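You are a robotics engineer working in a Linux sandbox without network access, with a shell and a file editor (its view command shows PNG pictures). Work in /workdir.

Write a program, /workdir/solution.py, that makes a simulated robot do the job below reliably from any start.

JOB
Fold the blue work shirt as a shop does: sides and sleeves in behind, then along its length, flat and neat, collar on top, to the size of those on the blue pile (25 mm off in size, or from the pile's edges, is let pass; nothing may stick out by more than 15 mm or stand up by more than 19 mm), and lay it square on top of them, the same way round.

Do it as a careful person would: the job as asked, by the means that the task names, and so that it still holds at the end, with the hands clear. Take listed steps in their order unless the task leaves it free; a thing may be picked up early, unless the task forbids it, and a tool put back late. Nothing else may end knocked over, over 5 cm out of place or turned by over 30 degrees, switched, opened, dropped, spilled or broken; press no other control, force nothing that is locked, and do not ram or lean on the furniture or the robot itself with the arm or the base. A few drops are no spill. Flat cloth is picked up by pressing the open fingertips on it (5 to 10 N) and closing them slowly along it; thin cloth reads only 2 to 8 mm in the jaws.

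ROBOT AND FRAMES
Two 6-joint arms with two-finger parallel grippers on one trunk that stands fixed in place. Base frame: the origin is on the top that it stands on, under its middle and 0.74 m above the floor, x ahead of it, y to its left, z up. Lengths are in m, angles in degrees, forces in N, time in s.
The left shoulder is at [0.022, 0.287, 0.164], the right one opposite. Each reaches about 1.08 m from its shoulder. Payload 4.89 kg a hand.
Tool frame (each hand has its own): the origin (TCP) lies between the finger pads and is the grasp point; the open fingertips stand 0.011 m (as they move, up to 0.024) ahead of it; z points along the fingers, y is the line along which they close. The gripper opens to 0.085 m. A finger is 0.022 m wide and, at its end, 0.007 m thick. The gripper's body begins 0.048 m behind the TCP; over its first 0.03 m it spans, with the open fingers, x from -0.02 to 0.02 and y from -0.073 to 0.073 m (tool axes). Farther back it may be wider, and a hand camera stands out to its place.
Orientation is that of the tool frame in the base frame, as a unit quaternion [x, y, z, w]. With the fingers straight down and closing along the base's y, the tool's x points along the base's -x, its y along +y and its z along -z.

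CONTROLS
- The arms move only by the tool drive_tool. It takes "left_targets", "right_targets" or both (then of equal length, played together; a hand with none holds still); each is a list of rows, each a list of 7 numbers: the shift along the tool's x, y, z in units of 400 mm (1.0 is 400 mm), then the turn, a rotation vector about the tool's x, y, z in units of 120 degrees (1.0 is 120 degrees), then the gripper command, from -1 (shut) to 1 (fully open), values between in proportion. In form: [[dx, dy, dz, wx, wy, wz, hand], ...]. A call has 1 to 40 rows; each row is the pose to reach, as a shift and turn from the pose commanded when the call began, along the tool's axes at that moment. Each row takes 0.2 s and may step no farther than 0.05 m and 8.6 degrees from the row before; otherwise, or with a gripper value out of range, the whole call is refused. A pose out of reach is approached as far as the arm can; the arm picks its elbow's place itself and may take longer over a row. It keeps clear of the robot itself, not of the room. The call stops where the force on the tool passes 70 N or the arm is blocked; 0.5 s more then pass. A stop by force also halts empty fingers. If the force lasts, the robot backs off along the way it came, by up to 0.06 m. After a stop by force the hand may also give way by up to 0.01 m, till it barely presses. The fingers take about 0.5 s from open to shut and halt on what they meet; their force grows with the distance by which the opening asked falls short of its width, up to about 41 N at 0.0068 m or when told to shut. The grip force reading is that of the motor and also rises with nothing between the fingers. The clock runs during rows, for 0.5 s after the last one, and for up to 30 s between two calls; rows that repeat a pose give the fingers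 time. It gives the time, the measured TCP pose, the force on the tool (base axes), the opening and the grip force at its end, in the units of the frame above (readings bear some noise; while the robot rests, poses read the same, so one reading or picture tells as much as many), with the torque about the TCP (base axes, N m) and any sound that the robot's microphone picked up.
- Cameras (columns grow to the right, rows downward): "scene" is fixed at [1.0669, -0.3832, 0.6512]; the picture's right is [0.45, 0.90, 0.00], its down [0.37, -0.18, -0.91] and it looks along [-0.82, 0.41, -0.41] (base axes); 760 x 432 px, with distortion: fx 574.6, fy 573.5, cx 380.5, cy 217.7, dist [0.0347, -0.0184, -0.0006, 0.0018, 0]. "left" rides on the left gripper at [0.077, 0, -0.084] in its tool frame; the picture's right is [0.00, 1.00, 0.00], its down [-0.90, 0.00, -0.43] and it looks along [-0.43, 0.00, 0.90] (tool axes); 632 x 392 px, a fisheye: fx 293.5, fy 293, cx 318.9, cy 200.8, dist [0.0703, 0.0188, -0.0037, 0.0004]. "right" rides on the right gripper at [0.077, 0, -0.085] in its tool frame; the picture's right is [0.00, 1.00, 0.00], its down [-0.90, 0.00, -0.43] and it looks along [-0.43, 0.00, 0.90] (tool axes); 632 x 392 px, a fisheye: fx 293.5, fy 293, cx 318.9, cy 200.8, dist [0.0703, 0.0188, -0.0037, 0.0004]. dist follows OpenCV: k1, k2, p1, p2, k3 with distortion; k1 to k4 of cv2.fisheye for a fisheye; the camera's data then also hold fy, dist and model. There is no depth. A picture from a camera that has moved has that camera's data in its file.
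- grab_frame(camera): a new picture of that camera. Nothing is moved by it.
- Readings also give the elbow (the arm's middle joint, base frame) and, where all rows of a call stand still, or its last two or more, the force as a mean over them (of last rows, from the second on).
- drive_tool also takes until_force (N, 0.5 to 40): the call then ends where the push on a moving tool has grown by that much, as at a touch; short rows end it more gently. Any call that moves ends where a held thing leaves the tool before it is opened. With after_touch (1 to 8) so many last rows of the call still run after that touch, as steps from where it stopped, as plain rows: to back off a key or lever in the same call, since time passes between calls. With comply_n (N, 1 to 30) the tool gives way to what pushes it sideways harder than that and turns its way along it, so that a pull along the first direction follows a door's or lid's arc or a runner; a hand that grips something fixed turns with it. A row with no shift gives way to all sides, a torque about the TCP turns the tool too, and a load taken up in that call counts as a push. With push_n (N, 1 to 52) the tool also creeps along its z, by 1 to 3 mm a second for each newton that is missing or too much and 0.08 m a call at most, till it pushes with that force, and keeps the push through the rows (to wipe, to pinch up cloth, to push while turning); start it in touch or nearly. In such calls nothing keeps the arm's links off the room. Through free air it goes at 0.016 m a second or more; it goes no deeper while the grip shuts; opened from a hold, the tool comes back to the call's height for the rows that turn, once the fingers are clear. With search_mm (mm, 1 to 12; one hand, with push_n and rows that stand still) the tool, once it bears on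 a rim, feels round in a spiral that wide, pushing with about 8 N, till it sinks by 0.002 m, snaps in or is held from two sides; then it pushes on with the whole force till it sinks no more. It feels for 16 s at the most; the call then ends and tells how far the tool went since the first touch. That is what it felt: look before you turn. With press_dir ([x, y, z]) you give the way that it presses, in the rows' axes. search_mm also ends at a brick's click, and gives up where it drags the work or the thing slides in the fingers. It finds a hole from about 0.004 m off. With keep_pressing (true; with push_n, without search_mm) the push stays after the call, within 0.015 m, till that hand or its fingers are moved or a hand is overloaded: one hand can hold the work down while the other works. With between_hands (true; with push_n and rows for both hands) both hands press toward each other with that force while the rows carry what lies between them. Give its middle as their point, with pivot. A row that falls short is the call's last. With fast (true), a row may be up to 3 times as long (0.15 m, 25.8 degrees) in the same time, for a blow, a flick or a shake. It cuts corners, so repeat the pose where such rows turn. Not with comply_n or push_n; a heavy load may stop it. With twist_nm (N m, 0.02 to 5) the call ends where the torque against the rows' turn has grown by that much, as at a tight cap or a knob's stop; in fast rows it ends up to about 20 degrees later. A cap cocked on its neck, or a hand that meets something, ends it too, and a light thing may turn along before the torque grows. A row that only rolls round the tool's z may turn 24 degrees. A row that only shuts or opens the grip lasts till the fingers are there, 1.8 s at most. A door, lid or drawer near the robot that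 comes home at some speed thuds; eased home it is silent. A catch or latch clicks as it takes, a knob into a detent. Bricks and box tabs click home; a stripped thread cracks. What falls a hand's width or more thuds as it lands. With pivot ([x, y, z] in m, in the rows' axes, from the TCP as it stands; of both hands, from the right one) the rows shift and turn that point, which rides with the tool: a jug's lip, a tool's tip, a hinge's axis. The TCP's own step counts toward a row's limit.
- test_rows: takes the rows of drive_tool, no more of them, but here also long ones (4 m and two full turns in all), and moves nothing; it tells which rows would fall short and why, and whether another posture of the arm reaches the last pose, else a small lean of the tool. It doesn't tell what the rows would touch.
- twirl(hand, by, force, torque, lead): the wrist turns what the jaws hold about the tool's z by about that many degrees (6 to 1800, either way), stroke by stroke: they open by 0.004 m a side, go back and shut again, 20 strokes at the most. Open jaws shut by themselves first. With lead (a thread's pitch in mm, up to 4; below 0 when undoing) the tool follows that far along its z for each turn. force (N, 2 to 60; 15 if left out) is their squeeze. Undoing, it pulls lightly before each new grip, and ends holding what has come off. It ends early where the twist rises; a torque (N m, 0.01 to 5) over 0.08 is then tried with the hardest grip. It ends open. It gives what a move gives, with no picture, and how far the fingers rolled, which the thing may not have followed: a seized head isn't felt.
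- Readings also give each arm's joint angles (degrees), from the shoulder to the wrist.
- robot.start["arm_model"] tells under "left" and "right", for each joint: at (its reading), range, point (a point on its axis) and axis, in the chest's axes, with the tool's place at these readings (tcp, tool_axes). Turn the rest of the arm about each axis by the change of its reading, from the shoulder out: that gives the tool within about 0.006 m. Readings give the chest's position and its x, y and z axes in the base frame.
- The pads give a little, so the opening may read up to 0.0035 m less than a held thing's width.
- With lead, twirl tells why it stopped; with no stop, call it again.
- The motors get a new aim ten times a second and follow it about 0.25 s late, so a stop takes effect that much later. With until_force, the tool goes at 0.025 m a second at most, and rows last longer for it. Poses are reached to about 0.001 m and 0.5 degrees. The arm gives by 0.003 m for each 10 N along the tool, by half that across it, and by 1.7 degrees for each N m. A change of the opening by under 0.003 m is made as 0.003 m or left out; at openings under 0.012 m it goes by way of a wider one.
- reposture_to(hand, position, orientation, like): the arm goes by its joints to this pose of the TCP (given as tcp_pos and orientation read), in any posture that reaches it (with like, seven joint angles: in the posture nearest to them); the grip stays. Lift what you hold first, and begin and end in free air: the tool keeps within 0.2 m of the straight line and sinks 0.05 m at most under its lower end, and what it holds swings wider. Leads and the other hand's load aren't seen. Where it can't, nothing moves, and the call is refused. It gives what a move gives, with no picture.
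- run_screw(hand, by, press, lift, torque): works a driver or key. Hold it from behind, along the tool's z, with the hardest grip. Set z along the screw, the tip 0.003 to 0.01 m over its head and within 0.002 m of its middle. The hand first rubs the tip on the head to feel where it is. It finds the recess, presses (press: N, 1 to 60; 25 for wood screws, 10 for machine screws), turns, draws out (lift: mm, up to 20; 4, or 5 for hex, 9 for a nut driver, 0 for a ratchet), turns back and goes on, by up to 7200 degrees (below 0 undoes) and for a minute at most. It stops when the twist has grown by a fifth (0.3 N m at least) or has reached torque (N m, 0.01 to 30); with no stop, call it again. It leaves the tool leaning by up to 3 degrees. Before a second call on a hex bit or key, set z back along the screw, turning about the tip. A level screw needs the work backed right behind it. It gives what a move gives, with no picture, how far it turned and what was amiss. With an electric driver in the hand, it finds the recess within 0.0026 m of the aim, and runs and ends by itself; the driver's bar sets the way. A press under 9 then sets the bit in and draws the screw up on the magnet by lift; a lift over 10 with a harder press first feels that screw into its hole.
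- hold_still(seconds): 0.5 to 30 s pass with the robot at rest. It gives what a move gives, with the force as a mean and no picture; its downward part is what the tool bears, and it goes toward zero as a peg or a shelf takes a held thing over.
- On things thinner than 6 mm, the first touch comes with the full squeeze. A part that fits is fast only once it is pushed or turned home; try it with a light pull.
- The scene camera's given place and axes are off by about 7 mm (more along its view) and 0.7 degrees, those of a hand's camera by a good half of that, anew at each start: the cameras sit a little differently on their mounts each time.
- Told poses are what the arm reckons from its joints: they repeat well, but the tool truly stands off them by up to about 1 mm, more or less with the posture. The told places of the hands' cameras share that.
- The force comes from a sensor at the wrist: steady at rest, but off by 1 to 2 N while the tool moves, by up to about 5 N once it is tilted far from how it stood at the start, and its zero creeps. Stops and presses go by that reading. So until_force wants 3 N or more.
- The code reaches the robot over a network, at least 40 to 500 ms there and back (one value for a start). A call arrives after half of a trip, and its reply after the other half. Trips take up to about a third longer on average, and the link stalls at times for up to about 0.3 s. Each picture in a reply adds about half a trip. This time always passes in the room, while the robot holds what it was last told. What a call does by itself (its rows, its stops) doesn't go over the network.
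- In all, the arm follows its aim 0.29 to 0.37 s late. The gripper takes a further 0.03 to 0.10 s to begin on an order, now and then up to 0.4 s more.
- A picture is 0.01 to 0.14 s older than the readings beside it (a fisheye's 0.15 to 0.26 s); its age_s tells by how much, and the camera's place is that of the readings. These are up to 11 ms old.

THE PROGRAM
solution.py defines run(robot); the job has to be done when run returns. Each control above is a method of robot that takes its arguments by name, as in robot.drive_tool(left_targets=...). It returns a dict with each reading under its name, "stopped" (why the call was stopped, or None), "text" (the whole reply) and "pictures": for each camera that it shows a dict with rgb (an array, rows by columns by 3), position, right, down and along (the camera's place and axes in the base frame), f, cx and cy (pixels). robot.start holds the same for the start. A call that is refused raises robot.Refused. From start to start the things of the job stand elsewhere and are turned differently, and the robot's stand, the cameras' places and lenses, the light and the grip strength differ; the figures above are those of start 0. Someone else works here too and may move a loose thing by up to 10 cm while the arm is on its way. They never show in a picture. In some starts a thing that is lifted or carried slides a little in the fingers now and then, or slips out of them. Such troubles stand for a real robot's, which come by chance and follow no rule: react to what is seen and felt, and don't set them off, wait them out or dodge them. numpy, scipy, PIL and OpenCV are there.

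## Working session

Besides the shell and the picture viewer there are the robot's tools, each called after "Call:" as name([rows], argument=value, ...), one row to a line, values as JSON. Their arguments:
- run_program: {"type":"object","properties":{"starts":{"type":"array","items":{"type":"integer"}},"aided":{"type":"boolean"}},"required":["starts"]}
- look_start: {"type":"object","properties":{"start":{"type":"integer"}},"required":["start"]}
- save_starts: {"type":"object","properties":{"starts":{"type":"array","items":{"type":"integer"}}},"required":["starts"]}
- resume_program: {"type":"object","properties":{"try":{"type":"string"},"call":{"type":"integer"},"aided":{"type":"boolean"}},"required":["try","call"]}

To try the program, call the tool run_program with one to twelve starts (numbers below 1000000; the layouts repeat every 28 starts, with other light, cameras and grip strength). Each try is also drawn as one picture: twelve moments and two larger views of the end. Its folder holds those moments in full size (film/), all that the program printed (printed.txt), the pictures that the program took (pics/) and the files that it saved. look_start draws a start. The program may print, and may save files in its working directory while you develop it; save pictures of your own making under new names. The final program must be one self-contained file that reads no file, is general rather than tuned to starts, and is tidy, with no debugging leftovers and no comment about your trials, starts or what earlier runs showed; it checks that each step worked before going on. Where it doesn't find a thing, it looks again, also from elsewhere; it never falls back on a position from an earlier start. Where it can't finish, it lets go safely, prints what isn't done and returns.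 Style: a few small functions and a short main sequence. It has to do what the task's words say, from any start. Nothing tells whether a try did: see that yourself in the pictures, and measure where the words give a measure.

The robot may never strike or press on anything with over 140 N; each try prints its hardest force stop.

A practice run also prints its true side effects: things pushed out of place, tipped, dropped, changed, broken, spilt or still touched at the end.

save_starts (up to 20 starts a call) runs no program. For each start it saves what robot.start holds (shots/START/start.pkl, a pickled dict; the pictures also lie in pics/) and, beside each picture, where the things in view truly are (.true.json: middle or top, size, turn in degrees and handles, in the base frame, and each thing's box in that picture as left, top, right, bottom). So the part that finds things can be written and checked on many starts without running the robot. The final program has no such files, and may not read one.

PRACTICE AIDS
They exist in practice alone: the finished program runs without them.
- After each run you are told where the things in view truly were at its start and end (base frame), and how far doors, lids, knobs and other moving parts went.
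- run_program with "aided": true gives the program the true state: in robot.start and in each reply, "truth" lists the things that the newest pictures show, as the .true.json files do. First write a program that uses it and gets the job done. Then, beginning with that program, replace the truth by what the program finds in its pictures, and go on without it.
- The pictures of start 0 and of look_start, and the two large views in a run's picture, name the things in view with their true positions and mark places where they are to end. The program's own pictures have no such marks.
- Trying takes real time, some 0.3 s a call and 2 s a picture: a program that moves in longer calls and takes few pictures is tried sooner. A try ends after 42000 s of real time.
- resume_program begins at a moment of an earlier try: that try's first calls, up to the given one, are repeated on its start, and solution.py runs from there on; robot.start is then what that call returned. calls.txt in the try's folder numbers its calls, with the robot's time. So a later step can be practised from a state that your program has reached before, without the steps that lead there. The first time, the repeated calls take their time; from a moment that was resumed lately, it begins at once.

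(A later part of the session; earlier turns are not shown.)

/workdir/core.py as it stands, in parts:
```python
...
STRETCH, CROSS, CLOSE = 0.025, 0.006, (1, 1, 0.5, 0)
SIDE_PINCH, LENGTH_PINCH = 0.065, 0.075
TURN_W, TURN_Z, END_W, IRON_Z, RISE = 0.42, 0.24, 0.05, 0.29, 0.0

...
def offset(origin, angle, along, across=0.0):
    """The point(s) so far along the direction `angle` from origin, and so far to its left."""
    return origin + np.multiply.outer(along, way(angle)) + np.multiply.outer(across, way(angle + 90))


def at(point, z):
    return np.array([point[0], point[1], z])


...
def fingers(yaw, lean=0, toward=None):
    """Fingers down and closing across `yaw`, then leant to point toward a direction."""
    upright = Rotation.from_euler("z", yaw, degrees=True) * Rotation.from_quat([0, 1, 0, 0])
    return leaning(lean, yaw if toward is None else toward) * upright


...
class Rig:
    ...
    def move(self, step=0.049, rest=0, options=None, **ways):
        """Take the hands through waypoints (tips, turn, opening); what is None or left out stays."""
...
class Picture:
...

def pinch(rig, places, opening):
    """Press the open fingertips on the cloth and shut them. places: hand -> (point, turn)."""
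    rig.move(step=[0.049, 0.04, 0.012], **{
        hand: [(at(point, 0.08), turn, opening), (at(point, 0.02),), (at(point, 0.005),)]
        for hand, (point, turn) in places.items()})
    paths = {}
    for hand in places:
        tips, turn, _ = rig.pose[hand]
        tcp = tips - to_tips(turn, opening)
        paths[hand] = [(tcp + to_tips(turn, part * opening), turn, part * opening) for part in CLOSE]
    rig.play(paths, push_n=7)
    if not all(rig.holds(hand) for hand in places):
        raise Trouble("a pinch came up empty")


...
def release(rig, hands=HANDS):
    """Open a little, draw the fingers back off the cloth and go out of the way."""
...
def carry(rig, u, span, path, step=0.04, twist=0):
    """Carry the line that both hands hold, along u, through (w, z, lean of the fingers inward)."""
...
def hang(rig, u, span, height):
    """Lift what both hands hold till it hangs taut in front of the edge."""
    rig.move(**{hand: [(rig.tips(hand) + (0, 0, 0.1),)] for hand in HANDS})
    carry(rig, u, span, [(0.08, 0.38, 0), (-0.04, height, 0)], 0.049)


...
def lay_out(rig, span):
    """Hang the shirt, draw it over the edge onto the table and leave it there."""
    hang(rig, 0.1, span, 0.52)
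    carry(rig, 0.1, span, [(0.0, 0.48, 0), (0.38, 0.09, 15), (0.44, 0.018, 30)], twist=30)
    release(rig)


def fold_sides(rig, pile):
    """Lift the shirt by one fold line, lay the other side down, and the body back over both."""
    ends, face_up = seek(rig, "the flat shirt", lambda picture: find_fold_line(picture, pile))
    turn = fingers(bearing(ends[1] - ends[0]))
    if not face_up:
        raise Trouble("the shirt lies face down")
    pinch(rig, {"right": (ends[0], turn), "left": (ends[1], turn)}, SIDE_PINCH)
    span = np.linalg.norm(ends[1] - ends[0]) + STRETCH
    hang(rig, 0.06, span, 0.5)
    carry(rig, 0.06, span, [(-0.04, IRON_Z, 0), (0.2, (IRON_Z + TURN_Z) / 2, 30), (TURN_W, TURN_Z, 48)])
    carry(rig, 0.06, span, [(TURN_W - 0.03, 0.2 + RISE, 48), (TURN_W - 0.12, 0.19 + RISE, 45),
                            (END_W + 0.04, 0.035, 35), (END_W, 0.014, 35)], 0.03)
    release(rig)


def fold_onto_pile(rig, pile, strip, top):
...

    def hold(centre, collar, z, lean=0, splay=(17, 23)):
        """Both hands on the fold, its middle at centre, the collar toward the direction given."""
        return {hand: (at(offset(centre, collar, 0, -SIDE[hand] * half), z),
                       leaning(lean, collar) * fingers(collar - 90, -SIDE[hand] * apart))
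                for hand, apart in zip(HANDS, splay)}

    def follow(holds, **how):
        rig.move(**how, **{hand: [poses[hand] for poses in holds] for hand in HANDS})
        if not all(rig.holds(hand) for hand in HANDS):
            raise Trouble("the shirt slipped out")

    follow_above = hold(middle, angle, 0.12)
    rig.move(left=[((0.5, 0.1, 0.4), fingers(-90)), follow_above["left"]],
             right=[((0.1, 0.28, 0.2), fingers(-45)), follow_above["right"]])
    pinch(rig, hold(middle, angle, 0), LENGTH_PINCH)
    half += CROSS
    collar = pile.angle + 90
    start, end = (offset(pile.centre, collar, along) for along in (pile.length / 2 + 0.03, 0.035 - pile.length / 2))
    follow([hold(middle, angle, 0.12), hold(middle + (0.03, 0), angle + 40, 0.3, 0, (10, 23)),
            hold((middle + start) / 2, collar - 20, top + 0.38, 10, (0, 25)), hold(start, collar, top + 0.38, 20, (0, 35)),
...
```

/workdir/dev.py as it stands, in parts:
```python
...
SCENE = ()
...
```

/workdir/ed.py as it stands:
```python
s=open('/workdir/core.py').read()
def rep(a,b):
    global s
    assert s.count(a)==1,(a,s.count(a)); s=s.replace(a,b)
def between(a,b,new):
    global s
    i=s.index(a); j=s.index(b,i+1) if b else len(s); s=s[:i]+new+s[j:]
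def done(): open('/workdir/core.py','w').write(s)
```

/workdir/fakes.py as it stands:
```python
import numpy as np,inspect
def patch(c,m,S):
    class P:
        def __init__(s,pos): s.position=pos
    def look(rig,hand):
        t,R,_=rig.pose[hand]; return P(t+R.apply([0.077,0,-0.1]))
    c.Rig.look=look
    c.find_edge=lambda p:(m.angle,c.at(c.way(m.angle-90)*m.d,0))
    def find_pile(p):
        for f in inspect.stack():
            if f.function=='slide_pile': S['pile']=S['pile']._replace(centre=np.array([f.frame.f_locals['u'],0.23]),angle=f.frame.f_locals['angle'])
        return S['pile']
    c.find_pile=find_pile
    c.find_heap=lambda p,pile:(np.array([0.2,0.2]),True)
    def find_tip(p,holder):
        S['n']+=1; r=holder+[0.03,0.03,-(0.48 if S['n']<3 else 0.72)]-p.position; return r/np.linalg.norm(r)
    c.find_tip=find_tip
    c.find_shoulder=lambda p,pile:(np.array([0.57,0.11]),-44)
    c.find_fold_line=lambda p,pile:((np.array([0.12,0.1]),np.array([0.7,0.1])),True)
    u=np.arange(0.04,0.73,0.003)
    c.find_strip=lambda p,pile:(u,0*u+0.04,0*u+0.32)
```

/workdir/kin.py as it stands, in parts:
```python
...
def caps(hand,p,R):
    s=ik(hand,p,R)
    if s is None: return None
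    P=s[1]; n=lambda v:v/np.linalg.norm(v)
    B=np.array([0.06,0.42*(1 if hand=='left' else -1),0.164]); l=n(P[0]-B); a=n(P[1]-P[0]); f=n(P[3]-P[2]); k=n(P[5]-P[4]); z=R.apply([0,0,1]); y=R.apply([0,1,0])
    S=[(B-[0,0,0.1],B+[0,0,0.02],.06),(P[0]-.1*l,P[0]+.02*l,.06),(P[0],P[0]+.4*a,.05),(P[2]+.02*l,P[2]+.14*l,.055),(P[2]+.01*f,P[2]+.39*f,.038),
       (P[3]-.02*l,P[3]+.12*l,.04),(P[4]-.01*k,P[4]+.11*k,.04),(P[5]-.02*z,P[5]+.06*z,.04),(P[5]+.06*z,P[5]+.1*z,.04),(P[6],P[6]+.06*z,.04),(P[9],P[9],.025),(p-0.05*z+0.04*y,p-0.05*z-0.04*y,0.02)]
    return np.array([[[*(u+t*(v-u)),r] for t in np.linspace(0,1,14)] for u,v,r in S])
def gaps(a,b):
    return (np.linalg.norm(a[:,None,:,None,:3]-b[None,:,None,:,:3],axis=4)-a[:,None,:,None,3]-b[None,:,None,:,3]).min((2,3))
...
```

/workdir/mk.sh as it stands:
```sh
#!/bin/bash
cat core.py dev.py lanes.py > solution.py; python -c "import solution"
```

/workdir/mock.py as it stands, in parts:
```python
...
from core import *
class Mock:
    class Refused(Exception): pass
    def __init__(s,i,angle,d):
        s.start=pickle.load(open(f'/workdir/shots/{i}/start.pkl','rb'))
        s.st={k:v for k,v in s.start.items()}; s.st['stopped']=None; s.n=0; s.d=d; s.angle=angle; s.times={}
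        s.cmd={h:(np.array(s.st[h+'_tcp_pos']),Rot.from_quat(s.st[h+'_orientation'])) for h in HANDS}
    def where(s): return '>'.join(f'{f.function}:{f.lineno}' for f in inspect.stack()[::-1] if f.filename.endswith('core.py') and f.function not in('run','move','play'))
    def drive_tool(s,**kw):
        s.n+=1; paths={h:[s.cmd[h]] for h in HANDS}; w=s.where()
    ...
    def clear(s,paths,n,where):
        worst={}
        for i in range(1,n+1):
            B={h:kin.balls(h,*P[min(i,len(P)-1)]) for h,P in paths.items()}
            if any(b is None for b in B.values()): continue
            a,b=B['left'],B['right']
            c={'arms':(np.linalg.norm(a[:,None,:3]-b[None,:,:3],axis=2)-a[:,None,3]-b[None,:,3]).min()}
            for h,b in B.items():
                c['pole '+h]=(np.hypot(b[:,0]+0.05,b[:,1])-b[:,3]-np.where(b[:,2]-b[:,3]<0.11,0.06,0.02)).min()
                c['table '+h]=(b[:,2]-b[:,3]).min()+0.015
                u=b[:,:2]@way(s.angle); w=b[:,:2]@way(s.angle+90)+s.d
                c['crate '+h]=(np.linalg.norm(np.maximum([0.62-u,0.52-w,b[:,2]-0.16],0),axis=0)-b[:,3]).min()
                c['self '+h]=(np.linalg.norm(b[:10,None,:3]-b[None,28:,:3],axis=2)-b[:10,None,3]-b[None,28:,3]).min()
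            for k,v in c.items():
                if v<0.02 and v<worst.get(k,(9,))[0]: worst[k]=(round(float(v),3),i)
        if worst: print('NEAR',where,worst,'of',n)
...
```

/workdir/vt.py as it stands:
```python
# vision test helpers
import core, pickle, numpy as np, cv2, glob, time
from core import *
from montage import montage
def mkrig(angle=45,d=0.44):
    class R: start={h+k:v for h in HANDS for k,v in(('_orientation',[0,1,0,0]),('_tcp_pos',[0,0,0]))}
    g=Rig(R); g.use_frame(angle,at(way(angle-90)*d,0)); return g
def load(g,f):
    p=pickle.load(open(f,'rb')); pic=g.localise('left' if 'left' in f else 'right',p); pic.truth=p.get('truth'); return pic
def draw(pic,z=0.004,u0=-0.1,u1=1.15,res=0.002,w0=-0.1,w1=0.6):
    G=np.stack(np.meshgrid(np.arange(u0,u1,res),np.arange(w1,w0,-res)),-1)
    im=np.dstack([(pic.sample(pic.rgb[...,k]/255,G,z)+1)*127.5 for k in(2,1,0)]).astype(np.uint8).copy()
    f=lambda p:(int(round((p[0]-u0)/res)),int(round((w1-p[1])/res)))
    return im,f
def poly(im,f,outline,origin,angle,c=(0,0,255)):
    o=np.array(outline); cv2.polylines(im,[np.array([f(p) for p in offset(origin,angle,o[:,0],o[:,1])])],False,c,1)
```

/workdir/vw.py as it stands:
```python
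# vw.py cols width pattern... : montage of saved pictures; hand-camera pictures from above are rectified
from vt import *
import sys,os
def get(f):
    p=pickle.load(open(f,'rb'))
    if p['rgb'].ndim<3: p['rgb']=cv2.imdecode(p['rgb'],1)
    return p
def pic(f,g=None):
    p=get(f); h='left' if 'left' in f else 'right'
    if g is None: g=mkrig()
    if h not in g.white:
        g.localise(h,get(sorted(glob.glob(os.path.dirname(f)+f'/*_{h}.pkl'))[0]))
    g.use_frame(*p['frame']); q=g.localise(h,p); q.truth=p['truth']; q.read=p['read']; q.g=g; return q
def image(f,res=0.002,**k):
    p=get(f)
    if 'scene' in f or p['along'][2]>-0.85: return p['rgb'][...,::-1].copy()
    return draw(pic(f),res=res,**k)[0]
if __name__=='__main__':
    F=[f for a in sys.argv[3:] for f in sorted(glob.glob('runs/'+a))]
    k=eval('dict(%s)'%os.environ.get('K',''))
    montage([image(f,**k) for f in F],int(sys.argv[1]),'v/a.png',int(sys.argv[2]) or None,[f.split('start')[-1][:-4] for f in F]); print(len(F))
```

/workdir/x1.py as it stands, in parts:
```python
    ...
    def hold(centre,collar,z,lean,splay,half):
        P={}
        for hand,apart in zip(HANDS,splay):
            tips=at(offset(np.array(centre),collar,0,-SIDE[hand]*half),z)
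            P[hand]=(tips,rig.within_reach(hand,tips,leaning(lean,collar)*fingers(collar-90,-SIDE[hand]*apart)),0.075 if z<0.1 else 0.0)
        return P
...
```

```bash
cd /workdir && python - <<'E'
from ed import *
import ed
rep('''    hang(rig, 0.06, span, 0.5)
    carry(rig, 0.06, span, [(-0.04, IRON_Z, 0), (0.2, (IRON_Z + TURN_Z) / 2, 30), (TURN_W, TURN_Z, 48)])
    carry(rig, 0.06, span, [''','''    hang(rig, STRIP_U, span, 0.5)
    carry(rig, STRIP_U, span, [(-0.04, IRON_Z, 0), (0.2, (IRON_Z + TURN_Z) / 2, 30), (TURN_W, TURN_Z, 48)])
    carry(rig, STRIP_U, span, [''')
rep("TURN_W, TURN_Z, END_W, IRON_Z, RISE = 0.42, 0.24, 0.05, 0.29, 0.0","TURN_W, TURN_Z, END_W, IRON_Z, RISE, STRIP_U = 0.39, 0.28, 0.05, 0.3, 0.04, 0.025")
between("    follow_above = hold","    release(rig)\n\n\ndef let_go",'''    above = hold(middle, angle, 0.05)
    rig.move(left=[((0.45, 0.05, 0.2), fingers(-90)), (above["left"][0] + (0.04, -0.04, 0.03), above["left"][1]),
                   (*above["left"], LENGTH_PINCH)],
             right=[((0.1, 0.28, 0.15), fingers(-45)), (above["right"][0] + (-0.04, 0.02, 0.02), above["right"][1]),
                    (*above["right"], LENGTH_PINCH)])
    pinch(rig, hold(middle, angle, 0), LENGTH_PINCH, 0.05)
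    half += CROSS
    collar = pile.angle + 90
    start, end = (offset(pile.centre, collar, along) for along in (pile.length / 2 + 0.03, 0.035 - pile.length / 2))
    follow([hold(middle, angle, 0.04), hold(middle, angle + 12, 0.12, 0, (12, 12)),
            hold(middle + (0.02, 0), angle + 25, 0.25, 0, (5, 5)), hold(middle + (0.05, 0.03), angle + 45, 0.39, 0, (0, 0)),
            hold(start - (0.2, 0), collar, 0.39, 15, (-5, 10)), hold(start, collar, 0.385, 15, (-5, 20)),
            hold(start, collar, top + 0.31, 15, (-5, 20))], step=0.035, rest=1)
    follow([hold(offset(start, collar, -0.06), collar, top + 0.3, 15, (-5, 20)),
            hold(offset(end, collar, 0.04), collar, top + 0.05, 20, (0, 0)),
            hold(end, collar, top + 0.018, 30, (0, 0))], step=0.025, rest=1)
''')
rep("splay=(17, 23)","splay=(16, 17)")
rep('''def pinch(rig, places, opening):''','''def pinch(rig, places, opening, above=0.08):''')
rep("(at(point, 0.08), turn, opening), (at(point, 0.02),)","(at(point, above), turn, opening), (at(point, 0.02),)")
done()
s=open('mock.py').read()
s=s.replace("""c={'arms':(np.linalg.norm(a[:,None,:3]-b[None,:,:3],axis=2)-a[:,None,3]-b[None,:,3]).min()}""","""M=kin.gaps(*[kin.caps(h,*P[min(i,len(P)-1)]) for h,P in paths.items()])-TH; ii,jj=np.unravel_index(M.argmin(),M.shape); c={'arms '+kin.NAMES[ii]+'-'+kin.NAMES[jj]:M.min()+0.02}""")
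s=s.replace("class Mock:","from t10 import TH\nclass Mock:")
open('mock.py','w').write(s)
s=open('fakes.py').read()
s=s.replace("u=np.arange(0.04,0.73,0.003)","u=np.arange(c.STRIP_U-0.02,c.STRIP_U+0.66,0.003)")
open('fakes.py','w').write(s)
E
python mock.py 6 3 11
```

```text
NEAR fold:610>spread:533>lay_out:539>carry:382 {'pole right': (0.015, 21)} of 22
NEAR fold:610>spread:533>lay_out:540>release:377 {'pole right': (0.018, 3)} of 21
NEAR fold:614>fold_onto_pile:580 {'arms upper-w3': (-0.011, 16)} of 18
start 6 calls 47 time 166 {'survey': 4, 'seek': 1, 'fold>slide_pile': 24, 'fold>take_diagonal': 31, 'fold>spread': 32, 'fold>fold_sides': 25, 'fold>seek': 1, 'fold>feel_top': 8, 'fold>fold_onto_pile': 27, 'slide_pile': 9, 'slide_pile>seek': 3}
NEAR fold:614>fold_onto_pile:580 {'arms upper-w3': (-0.006, 16)} of 18
start 3 calls 47 time 166 {'survey': 5, 'seek': 1, 'fold>slide_pile': 24, 'fold>take_diagonal': 31, 'fold>spread': 33, 'fold>fold_sides': 25, 'fold>seek': 1, 'fold>feel_top': 8, 'fold>fold_onto_pile': 27, 'slide_pile': 9, 'slide_pile>seek': 3}
NEAR fold:614>fold_onto_pile:580 {'arms upper-w3': (-0.014, 16)} of 18
start 11 calls 47 time 166 {'survey': 4, 'seek': 1, 'fold>slide_pile': 24, 'fold>take_diagonal': 31, 'fold>spread': 33, 'fold>fold_sides': 25, 'fold>seek': 1, 'fold>feel_top': 8, 'fold>fold_onto_pile': 27, 'slide_pile': 9, 'slide_pile>seek': 3}
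```

```bash
cd /workdir && python - <<'E'
from ed import *
rep('''(above["left"][0] + (0.04, -0.04, 0.03), above["left"][1])''','''(above["left"][0] + (0.06, 0, 0.03), above["left"][1])''')
rep('''(above["right"][0] + (-0.04, 0.02, 0.02), above["right"][1])''','''(above["right"][0] + (-0.06, -0.02, 0.02), above["right"][1])''')
done()
E
python mock.py 6 3 11
cat > lanes.py <<'E'
COMMON = dict(SCENE=('carry',))
LANES = {
    85: dict(STRETCH=0.015, CROSS=0.004),
    86: dict(STRETCH=0.025, CROSS=0.008),
    87: dict(STRETCH=0.035, CROSS=0.012, LENGTH_PINCH=0.06),
    88: dict(STRETCH=0.045, CROSS=0.008, LENGTH_PINCH=0.085),
    91: dict(STRETCH=0.025, CROSS=0.012, TURN_W=0.39, TURN_Z=0.24, IRON_Z=0.29, RISE=0.02),
    95: dict(STRETCH=0.035, CROSS=0.004, TURN_W=0.43, TURN_Z=0.22, IRON_Z=0.25, RISE=0.0),
}
E
./mk.sh; nproc
```

```text
NEAR fold:610>spread:533>lay_out:539>carry:382 {'pole right': (0.015, 21)} of 22
NEAR fold:610>spread:533>lay_out:540>release:377 {'pole right': (0.018, 3)} of 21
start 6 calls 47 time 166 {'survey': 4, 'seek': 1, 'fold>slide_pile': 24, 'fold>take_diagonal': 31, 'fold>spread': 32, 'fold>fold_sides': 25, 'fold>seek': 1, 'fold>feel_top': 8, 'fold>fold_onto_pile': 27, 'slide_pile': 9, 'slide_pile>seek': 3}
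start 3 calls 47 time 166 {'survey': 5, 'seek': 1, 'fold>slide_pile': 24, 'fold>take_diagonal': 31, 'fold>spread': 33, 'fold>fold_sides': 25, 'fold>seek': 1, 'fold>feel_top': 8, 'fold>fold_onto_pile': 27, 'slide_pile': 9, 'slide_pile>seek': 3}
start 11 calls 47 time 166 {'survey': 4, 'seek': 1, 'fold>slide_pile': 24, 'fold>take_diagonal': 31, 'fold>spread': 33, 'fold>fold_sides': 25, 'fold>seek': 1, 'fold>feel_top': 8, 'fold>fold_onto_pile': 27, 'slide_pile': 9, 'slide_pile>seek': 3}
2
```

Call:
run_program(starts=[85,86,87,88,91,95], aided=true)

```text
start 85: the program ran to its end; ended at 104 s after 44 calls; force stops 0; side effects: shirt pile was pushed out of place; picture: runs/017_start85/film.png
truly, at the start (base frame, m): blue work shirt middle [0.283, -0.019, 0.045], its own corners (two of the hem, then the upper outer ends) [[0.275, -0.028, 0.055], [0.361, -0.056, 0.002], [0.294, -0.044, 0.001], [0.35, 0.087, 0.001]], the middle of its top edge [0.307, 0.011, 0.004], 13% lying open; folded blue work shirt middle [0.622, 0.302, 0.029], turned 55.0 degrees; folded blue work shirt middle [0.618, 0.305, 0.009], turned 53.0 degrees
truly, at the end (base frame, m): blue work shirt middle [0.362, 0.321, 0.018], its own corners (two of the hem, then the upper outer ends) [[0.078, 0.071, 0.002], [0.336, 0.285, 0.03], [0.602, 0.42, 0.001], [0.306, 0.194, 0.016]], the middle of its top edge [0.501, 0.346, 0.002], 24% lying open
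Not done: the flat shirt was not found

start 86: the program ran to its end; ended at 197 s after 69 calls; force stops 0; side effects: none; picture: runs/017_start86/film.png
truly, at the start (base frame, m): blue work shirt middle [0.339, -0.027, 0.045], its own corners (two of the hem, then the upper outer ends) [[0.329, -0.034, 0.055], [0.408, -0.079, 0.002], [0.345, -0.053, 0.001], [0.427, 0.063, 0.001]], the middle of its top edge [0.369, -0.003, 0.004], 13% lying open; folded blue work shirt middle [0.718, 0.412, 0.029], turned 41.0 degrees
truly, at the end (base frame, m): blue work shirt middle [0.729, 0.389, 0.044], its own corners (two of the hem, then the upper outer ends) [[0.545, 0.378, 0.045], [0.722, 0.6, 0.03], [0.69, 0.493, 0.047], [0.57, 0.361, 0.059]], the middle of its top edge [0.605, 0.52, 0.041], 35% lying open

start 87: the program ran to its end; ended at 189 s after 70 calls; force stops 0; side effects: none; picture: runs/017_start87/film.png
truly, at the start (base frame, m): blue work shirt middle [0.331, -0.038, 0.045], its own corners (two of the hem, then the upper outer ends) [[0.327, -0.049, 0.055], [0.417, -0.049, 0.002], [0.349, -0.058, 0.001], [0.363, 0.084, 0.001]], the middle of its top edge [0.345, -0.002, 0.004], 13% lying open; folded blue work shirt middle [0.59, 0.256, 0.029], turned 48.0 degrees; folded blue work shirt middle [0.59, 0.263, 0.009], turned 45.0 degrees
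truly, at the end (base frame, m): blue work shirt middle [0.6, 0.237, 0.045], its own corners (two of the hem, then the upper outer ends) [[0.378, 0.212, 0.034], [0.643, 0.469, 0.013], [0.572, 0.356, 0.044], [0.473, 0.243, 0.046]], the middle of its top edge [0.457, 0.345, 0.04], 35% lying open

start 88: the program ran to its end; ended at 179 s after 63 calls; force stops 0; side effects: shirt pile was pushed out of place; picture: runs/017_start88/film.png
truly, at the start (base frame, m): blue work shirt middle [0.319, 0.046, 0.045], its own corners (two of the hem, then the upper outer ends) [[0.311, 0.037, 0.055], [0.395, 0.005, 0.002], [0.329, 0.021, 0.001], [0.391, 0.149, 0.001]], the middle of its top edge [0.345, 0.075, 0.004], 13% lying open; folded blue work shirt middle [0.625, 0.355, 0.029], turned 44.0 degrees; folded blue work shirt middle [0.628, 0.366, 0.009], turned 42.0 degrees
truly, at the end (base frame, m): blue work shirt middle [0.367, 0.179, 0.03], its own corners (two of the hem, then the upper outer ends) [[0.279, 0.034, 0.002], [0.458, 0.234, 0.005], [0.365, 0.193, 0.005], [0.271, 0.066, 0.001]], the middle of its top edge [0.377, 0.196, 0.001], 18% lying open
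Not done: a move fell short

start 91: the program ran to its end; ended at 210 s after 72 calls; force stops 0; side effects: none; picture: runs/017_start91/film.png
truly, at the start (base frame, m): blue work shirt middle [0.273, 0.007, 0.045], its own corners (two of the hem, then the upper outer ends) [[0.265, -0.002, 0.055], [0.351, -0.029, 0.002], [0.284, -0.017, 0.001], [0.34, 0.114, 0.001]], the middle of its top edge [0.297, 0.038, 0.004], 13% lying open; folded blue work shirt middle [0.631, 0.393, 0.029], turned 50.0 degrees; folded blue work shirt middle [0.63, 0.399, 0.009], turned 47.0 degrees
truly, at the end (base frame, m): blue work shirt middle [0.637, 0.41, 0.05], its own corners (two of the hem, then the upper outer ends) [[0.439, 0.393, 0.034], [0.655, 0.633, 0.008], [0.571, 0.512, 0.048], [0.544, 0.445, 0.044]], the middle of its top edge [0.481, 0.5, 0.041], 33% lying open

start 95: the program ran to its end; ended at 207 s after 69 calls; force stops 0; side effects: none; picture: runs/017_start95/film.png
truly, at the start (base frame, m): blue work shirt middle [0.354, -0.043, 0.045], its own corners (two of the hem, then the upper outer ends) [[0.345, -0.051, 0.055], [0.426, -0.092, 0.002], [0.361, -0.069, 0.001], [0.436, 0.052, 0.001]], the middle of its top edge [0.383, -0.018, 0.004], 13% lying open; folded blue work shirt middle [0.726, 0.349, 0.029], turned 53.0 degrees; folded blue work shirt middle [0.722, 0.352, 0.009], turned 50.0 degrees
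truly, at the end (base frame, m): blue work shirt middle [0.74, 0.328, 0.049], its own corners (two of the hem, then the upper outer ends) [[0.557, 0.267, 0.042], [0.725, 0.524, 0.012], [0.669, 0.393, 0.053], [0.611, 0.333, 0.044]], the middle of its top edge [0.593, 0.438, 0.031], 33% lying open
```

```bash
cd /workdir && python vw.py 4 480 '017*/*packet*' && cp v/a.png v/b.png && K="u0=-0.1,u1=0.9,w0=-0.05,w1=0.5" python vw.py 3 640 '017*/0[345]*_seek_left.pkl' '017*/*fold_sides_left.pkl'; for s in 85 86 87 88 91 95; do echo == $s; grep -A1 -E "find_fold_line|find_strip|look left (seek|packet|fold_sides)|short|Trouble|find_shoulder|take_tip 0" runs/017_start$s/log.txt | cut -c1-200 | grep -E "truth|find_fold|short|find_sh|take_tip 0"; done
```

```text
8
13
== 85
      truth [[0.174, 0.234, 0.055], [0.214, 0.153, 0.002], [0.176, 0.209, 0.001], [0.308, 0.262, 0.001], [0.224, 0.239, 0.004]] top 0.133
    take_tip 0.5882637550195924
    take_tip 0.703800545821453
    find_shoulder (array([0.64, 0.29]), -56)
      truth [[0.105, 0.444, 0.002], [0.439, 0.411, 0.03], [0.722, 0.318, 0.001], [0.353, 0.368, 0.016], [0.598, 0.337, 0.002]] top 0.067
    find_fold_line None
      truth [[0.105, 0.444, 0.002], [0.439, 0.411, 0.03], [0.722, 0.318, 0.001], [0.353, 0.368, 0.016], [0.598, 0.337, 0.002]] top 0.067
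    find_fold_line None
      truth [[0.105, 0.444, 0.002], [0.439, 0.411, 0.03], [0.722, 0.318, 0.001], [0.353, 0.368, 0.016], [0.598, 0.337, 0.002]] top 0.067
    find_fold_line None
== 86
      truth [[0.207, 0.191, 0.055], [0.231, 0.103, 0.002], [0.205, 0.166, 0.001], [0.345, 0.19, 0.001], [0.258, 0.184, 0.004]] top 0.133
    take_tip 0.49338575752448743
    take_tip 0.7340706347214143
    find_shoulder (array([0.535, 0.06 ]), -50)
      truth [[0.097, 0.425, 0.015], [0.113, 0.036, 0.002], [0.65, -0.023, -0.079], [0.614, 0.304, 0.009], [0.759, 0.278, 0.002]] top 0.042
    find_fold_line ((array([0.129, 0.105]), array([0.721, 0.139])), np.True_)
      truth [[0.028, 0.248, 0.002], [0.012, 0.081, 0.008], [0.55, 0.242, 0.006], [0.552, 0.159, 0.001], [0.685, 0.16, 0.002]] top 0.026
      truth [[0.726, 0.35, 0.043], [1.007, 0.368, 0.032], [0.907, 0.32, 0.047], [0.73, 0.321, 0.06], [0.869, 0.401, 0.041]] top 0.071 corners [[1.056, 0.353, 0.001], [0.656, 0.337, 0.026], [0.711, 0.0
== 87
      truth [[0.194, 0.177, 0.055], [0.257, 0.113, 0.002], [0.203, 0.155, 0.001], [0.314, 0.244, 0.001], [0.24, 0.197, 0.004]] top 0.133
    take_tip 0.5011412294000605
    take_tip 0.7205449792409038
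    find_shoulder (array([0.54 , 0.095]), -47)
      truth [[0.084, 0.43, 0.011], [0.124, 0.027, 0.002], [0.662, -0.026, -0.067], [0.609, 0.312, 0.009], [0.759, 0.284, 0.002]] top 0.033
    find_fold_line ((array([0.149, 0.093]), array([0.724, 0.139])), np.True_)
      truth [[0.007, 0.253, 0.002], [0.02, 0.102, 0.005], [0.542, 0.241, 0.007], [0.528, 0.123, 0.001], [0.673, 0.174, 0.002]] top 0.027
      truth [[0.672, 0.345, 0.037], [1.044, 0.325, 0.014], [0.91, 0.293, 0.044], [0.76, 0.294, 0.047], [0.823, 0.374, 0.04]] top 0.072 corners [[1.044, 0.325, 0.014], [0.652, 0.326, 0.049], [0.694, 0.
== 88
      truth [[0.247, 0.248, 0.055], [0.285, 0.166, 0.002], [0.249, 0.224, 0.001], [0.383, 0.271, 0.001], [0.298, 0.251, 0.004]] top 0.133
    take_tip 0.505091695582153
    take_tip 0.7255702978542626
    find_shoulder (array([0.541, 0.105]), -50)
      truth [[0.074, 0.464, 0.004], [0.121, 0.065, 0.002], [0.649, -0.024, -0.062], [0.606, 0.314, 0.012], [0.758, 0.289, 0.002]] top 0.031
    find_fold_line ((array([0.149, 0.131]), array([0.733, 0.153])), np.True_)
      truth [[0.027, 0.253, 0.002], [0.012, 0.091, 0.012], [0.545, 0.237, 0.006], [0.55, 0.166, 0.001], [0.682, 0.163, 0.002]] top 0.025
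== 91
      truth [[0.183, 0.211, 0.055], [0.223, 0.13, 0.002], [0.185, 0.186, 0.001], [0.318, 0.237, 0.001], [0.234, 0.215, 0.004]] top 0.133
    take_tip 0.5001158653923532
    take_tip 0.7366175370408797
    find_shoulder (array([0.519, 0.092]), -53)
      truth [[0.091, 0.468, 0.007], [0.115, 0.066, 0.002], [0.651, -0.022, -0.069], [0.611, 0.313, 0.006], [0.765, 0.282, 0.002]] top 0.029
    find_fold_line ((array([0.14 , 0.134]), array([0.724, 0.145])), np.True_)
      truth [[0.011, 0.194, 0.002], [0.007, 0.091, 0.005], [0.549, 0.245, 0.006], [0.531, 0.078, 0.001], [0.676, 0.161, 0.002]] top 0.024
      truth [[0.708, 0.378, 0.034], [1.044, 0.352, 0.006], [0.883, 0.346, 0.048], [0.813, 0.326, 0.044], [0.817, 0.409, 0.041]] top 0.076 corners [[1.057, 0.351, 0.004], [0.658, 0.362, 0.05], [0.723, 
== 95
      truth [[0.203, 0.219, 0.055], [0.23, 0.133, 0.002], [0.201, 0.195, 0.001], [0.341, 0.226, 0.001], [0.253, 0.215, 0.004]] top 0.133
    take_tip 0.5024079337619805
    take_tip 0.7691066943177027
    find_shoulder (array([0.51, 0.08]), -53)
      truth [[0.082, 0.472, 0.012], [0.108, 0.074, 0.002], [0.634, -0.023, -0.059], [0.611, 0.315, 0.007], [0.76, 0.282, 0.002]] top 0.035
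    find_fold_line ((array([0.132, 0.139]), array([0.712, 0.165])), np.True_)
      truth [[0.042, 0.205, 0.002], [0.015, 0.099, 0.012], [0.548, 0.264, 0.008], [0.566, 0.113, 0.001], [0.69, 0.136, 0.002]] top 0.035
      truth [[0.705, 0.341, 0.043], [1.011, 0.341, 0.019], [0.866, 0.315, 0.051], [0.789, 0.332, 0.044], [0.857, 0.405, 0.03]] top 0.078 corners [[1.017, 0.369, 0.008], [0.667, 0.349, 0.043], [0.729, 
```

View /workdir/v/a.png

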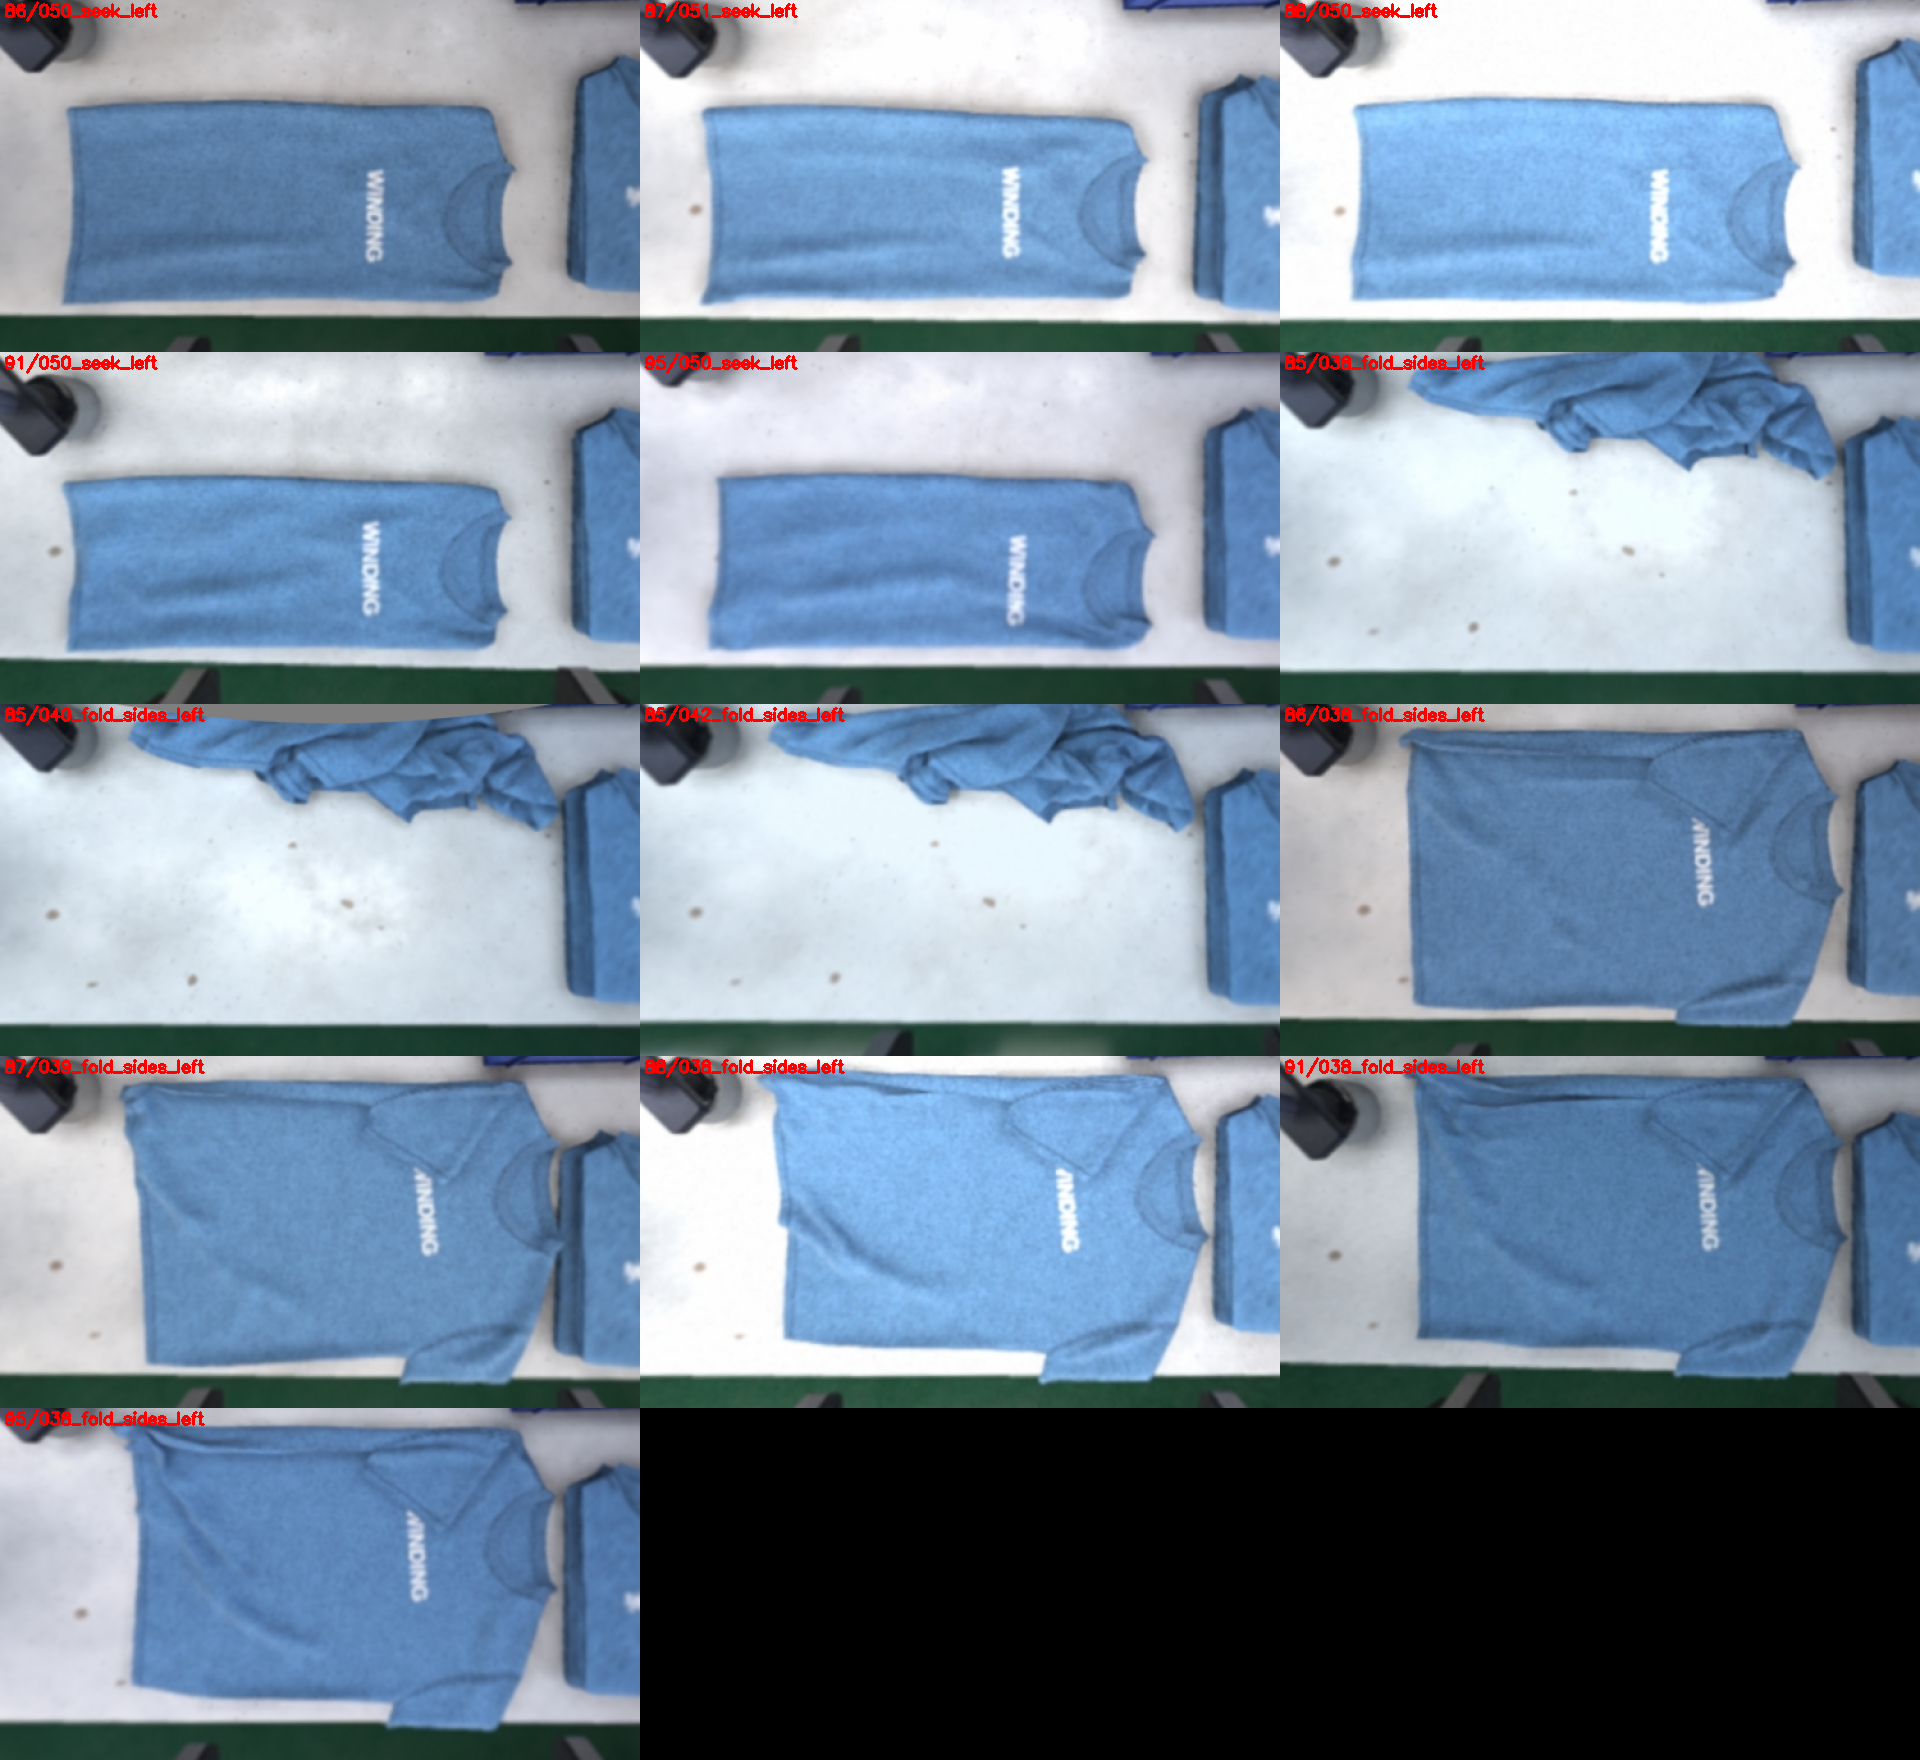

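View /workdir/v/b.png

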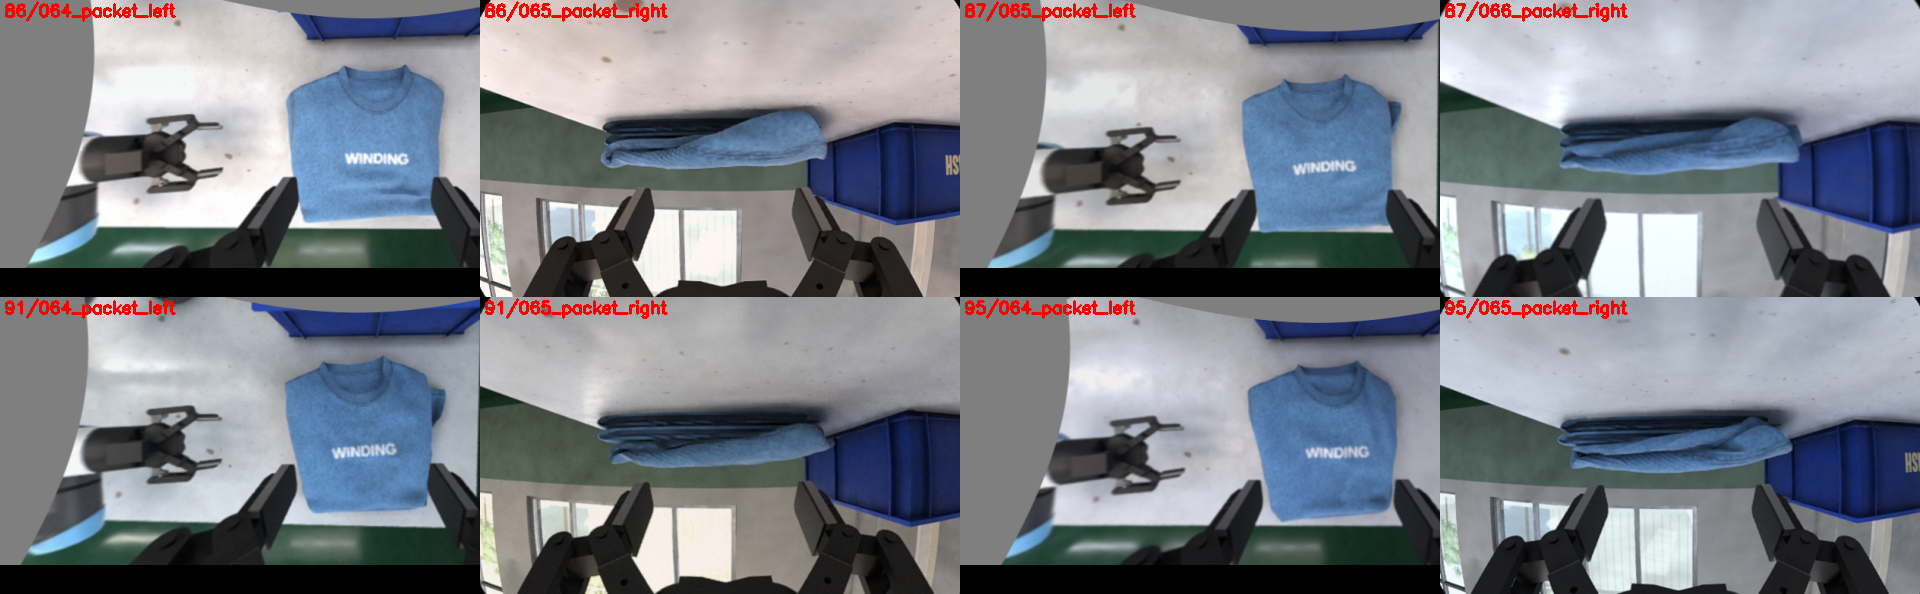

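```bash
cd /workdir && cat > t9.py <<'E'
import json,glob,numpy as np,os
names=set()
T=json.load(open('shots/0/pics/000_left.true.json')) if os.path.exists('shots/0/pics/000_left.true.json') else None
for f in sorted(glob.glob('shots/0/pics/*true.json')):
    T=json.load(open(f)); T=T if isinstance(T,list) else T.get('things',T)
    for t in T:
        if t['name'] not in names: names.add(t['name']); print({k:v for k,v in t.items() if k not in('box',)})
E
python t9.py; grep -E "short|Trouble" runs/017_start88/log.txt | cut -c1-420; grep -A2 -E "take_tip|hand_over" runs/017_start85/log.txt | cut -c1-200 | head -30
```

```text
{'name': 'blue work shirt', 'centre': [0.219, 0.003, 0.045], 'corners': [[0.116, -0.002, 0.09], [0.242, -0.104, 0.001], [0.378, -0.006, 0.002], [0.224, 0.15, 0.001]], 'top_z': 0.133, 'own_corners': [[0.213, -0.007, 0.055], [0.303, -0.017, 0.001], [0.234, -0.018, 0.001], [0.263, 0.121, 0.001]], 'lies_open': 0.13, 'neck': [0.237, 0.037, 0.004]}
{'name': 'folded blue work shirt', 'centre': [0.539, 0.302, 0.029], 'size': [0.286, 0.372, 0.02], 'yaw': 58.0, 'tilt': 0, 'foot_top_z': [0.02, 0.039]}
60 fold_onto_pile>fold_onto_pile>follow t 169.9 wall 1256 | l [0.388, 0.047, 0.167] w0.008 F[-0.0, 0.3, -0.4] | r [0.31, 0.335, 0.156] w0.0072 F[1.1, 0.1, 0.2]  right hand out of reach, approached as far as the arm can: row 6 (row 6: the arm would meet the other arm; short by 0.011 m and 1.0 degrees)
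61 let_go t 171.1 wall 1270 | l [0.388, 0.047, 0.173] w0.008 F[-0.1, 0.2, -0.8] | r [0.31, 0.336, 0.161] w0.0072 F[0.8, -0.3, 0.3]  right hand out of reach, approached as far as the arm can: row 1 (row 1: the arm would meet the other arm; short by 0.012 m and 0.0 degrees)
16 look left take_diagonal>take_tip
      truth [[0.372, 0.18, 0.876], [0.323, 0.103, 0.693], [0.353, 0.168, 0.407], [0.365, 0.276, 0.546], [0.394, 0.221, 0.478]] top 1.032
    find_tip [-0.993 -0.115 -0.039]
17 take_diagonal>take_tip t 38.6 wall 146 | l [0.434, 0.304, 0.419] w0.0853 F[2.4, -2.1, -0.2] | r [0.307, 0.21, 0.999] w0.004 F[-0.4, 1.4, -2.7] 
18 look left take_diagonal>take_tip
      truth [[0.372, 0.18, 0.876], [0.318, 0.105, 0.693], [0.354, 0.165, 0.407], [0.367, 0.276, 0.545], [0.399, 0.218, 0.478]] top 1.032
    find_tip [-0.58  -0.809  0.095]
19 take_diagonal>take_tip t 41.6 wall 176 | l [0.349, 0.168, 0.426] w0.0025 F[2.3, -1.6, -0.7] | r [0.307, 0.209, 0.999] w0.004 F[-0.3, 1.2, -2.8] 
    take_tip 0.5882637550195924
20 take_diagonal>hand_over t 49.1 wall 257 | l [0.334, 0.235, 0.998] w0.0025 F[1.5, -4.0, -1.4] | r [0.33, -0.054, 0.335] w0.0853 F[-0.1, 0.3, 0.1] 
21 look right take_diagonal>take_tip
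      truth [[0.292, 0.129, 0.314], [0.371, 0.137, 0.486], [0.319, 0.205, 0.996], [0.35, 0.15, 0.321], [0.371, 0.266, 0.653]] top 1.022
    find_tip [-0.069  0.997 -0.035]
22 take_diagonal>take_tip t 51.9 wall 289 | l [0.334, 0.235, 0.997] w0.0025 F[2.0, -4.7, -0.5] | r [0.205, 0.115, 0.303] w0.0853 F[0.1, 0.8, -0.5] 
23 look right take_diagonal>take_tip
      truth [[0.282, 0.126, 0.314], [0.363, 0.13, 0.487], [0.319, 0.205, 0.996], [0.342, 0.144, 0.321], [0.376, 0.26, 0.651]] top 1.021
    find_tip [0.804 0.589 0.087]
24 take_diagonal>take_tip t 55.4 wall 331 | l [0.334, 0.235, 0.998] w0.0025 F[2.0, -4.4, -0.7] | r [0.311, 0.182, 0.31] w0.0032 F[-0.4, 0.9, -1.0] 
    take_tip 0.703800545821453
25 spread t 62.9 wall 433 | l [0.865, 0.355, 0.104] w0.0025 F[-0.7, -0.4, -0.3] | r [0.149, 0.352, 0.106] w0.0032 F[0.8, -0.2, -0.4] 
26 spread t 65.2 wall 460 | l [0.817, 0.322, 0.291] w0.0853 F[0.0, 0.4, -0.3] | r [0.149, 0.352, 0.106] w0.0032 F[0.1, -0.3, -0.2] 
```

```bash
cd /workdir && K="u0=-0.2,u1=1.3,w0=-0.05,w1=0.8" python vw.py 3 620 '017*/006_seek_left.pkl' && cp v/a.png v/b.png && python vw.py 4 480 '017_start85/01[6-9]*' '017_start85/02*' '017_start85/03[0-5]*'
```

```text
6
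7
```

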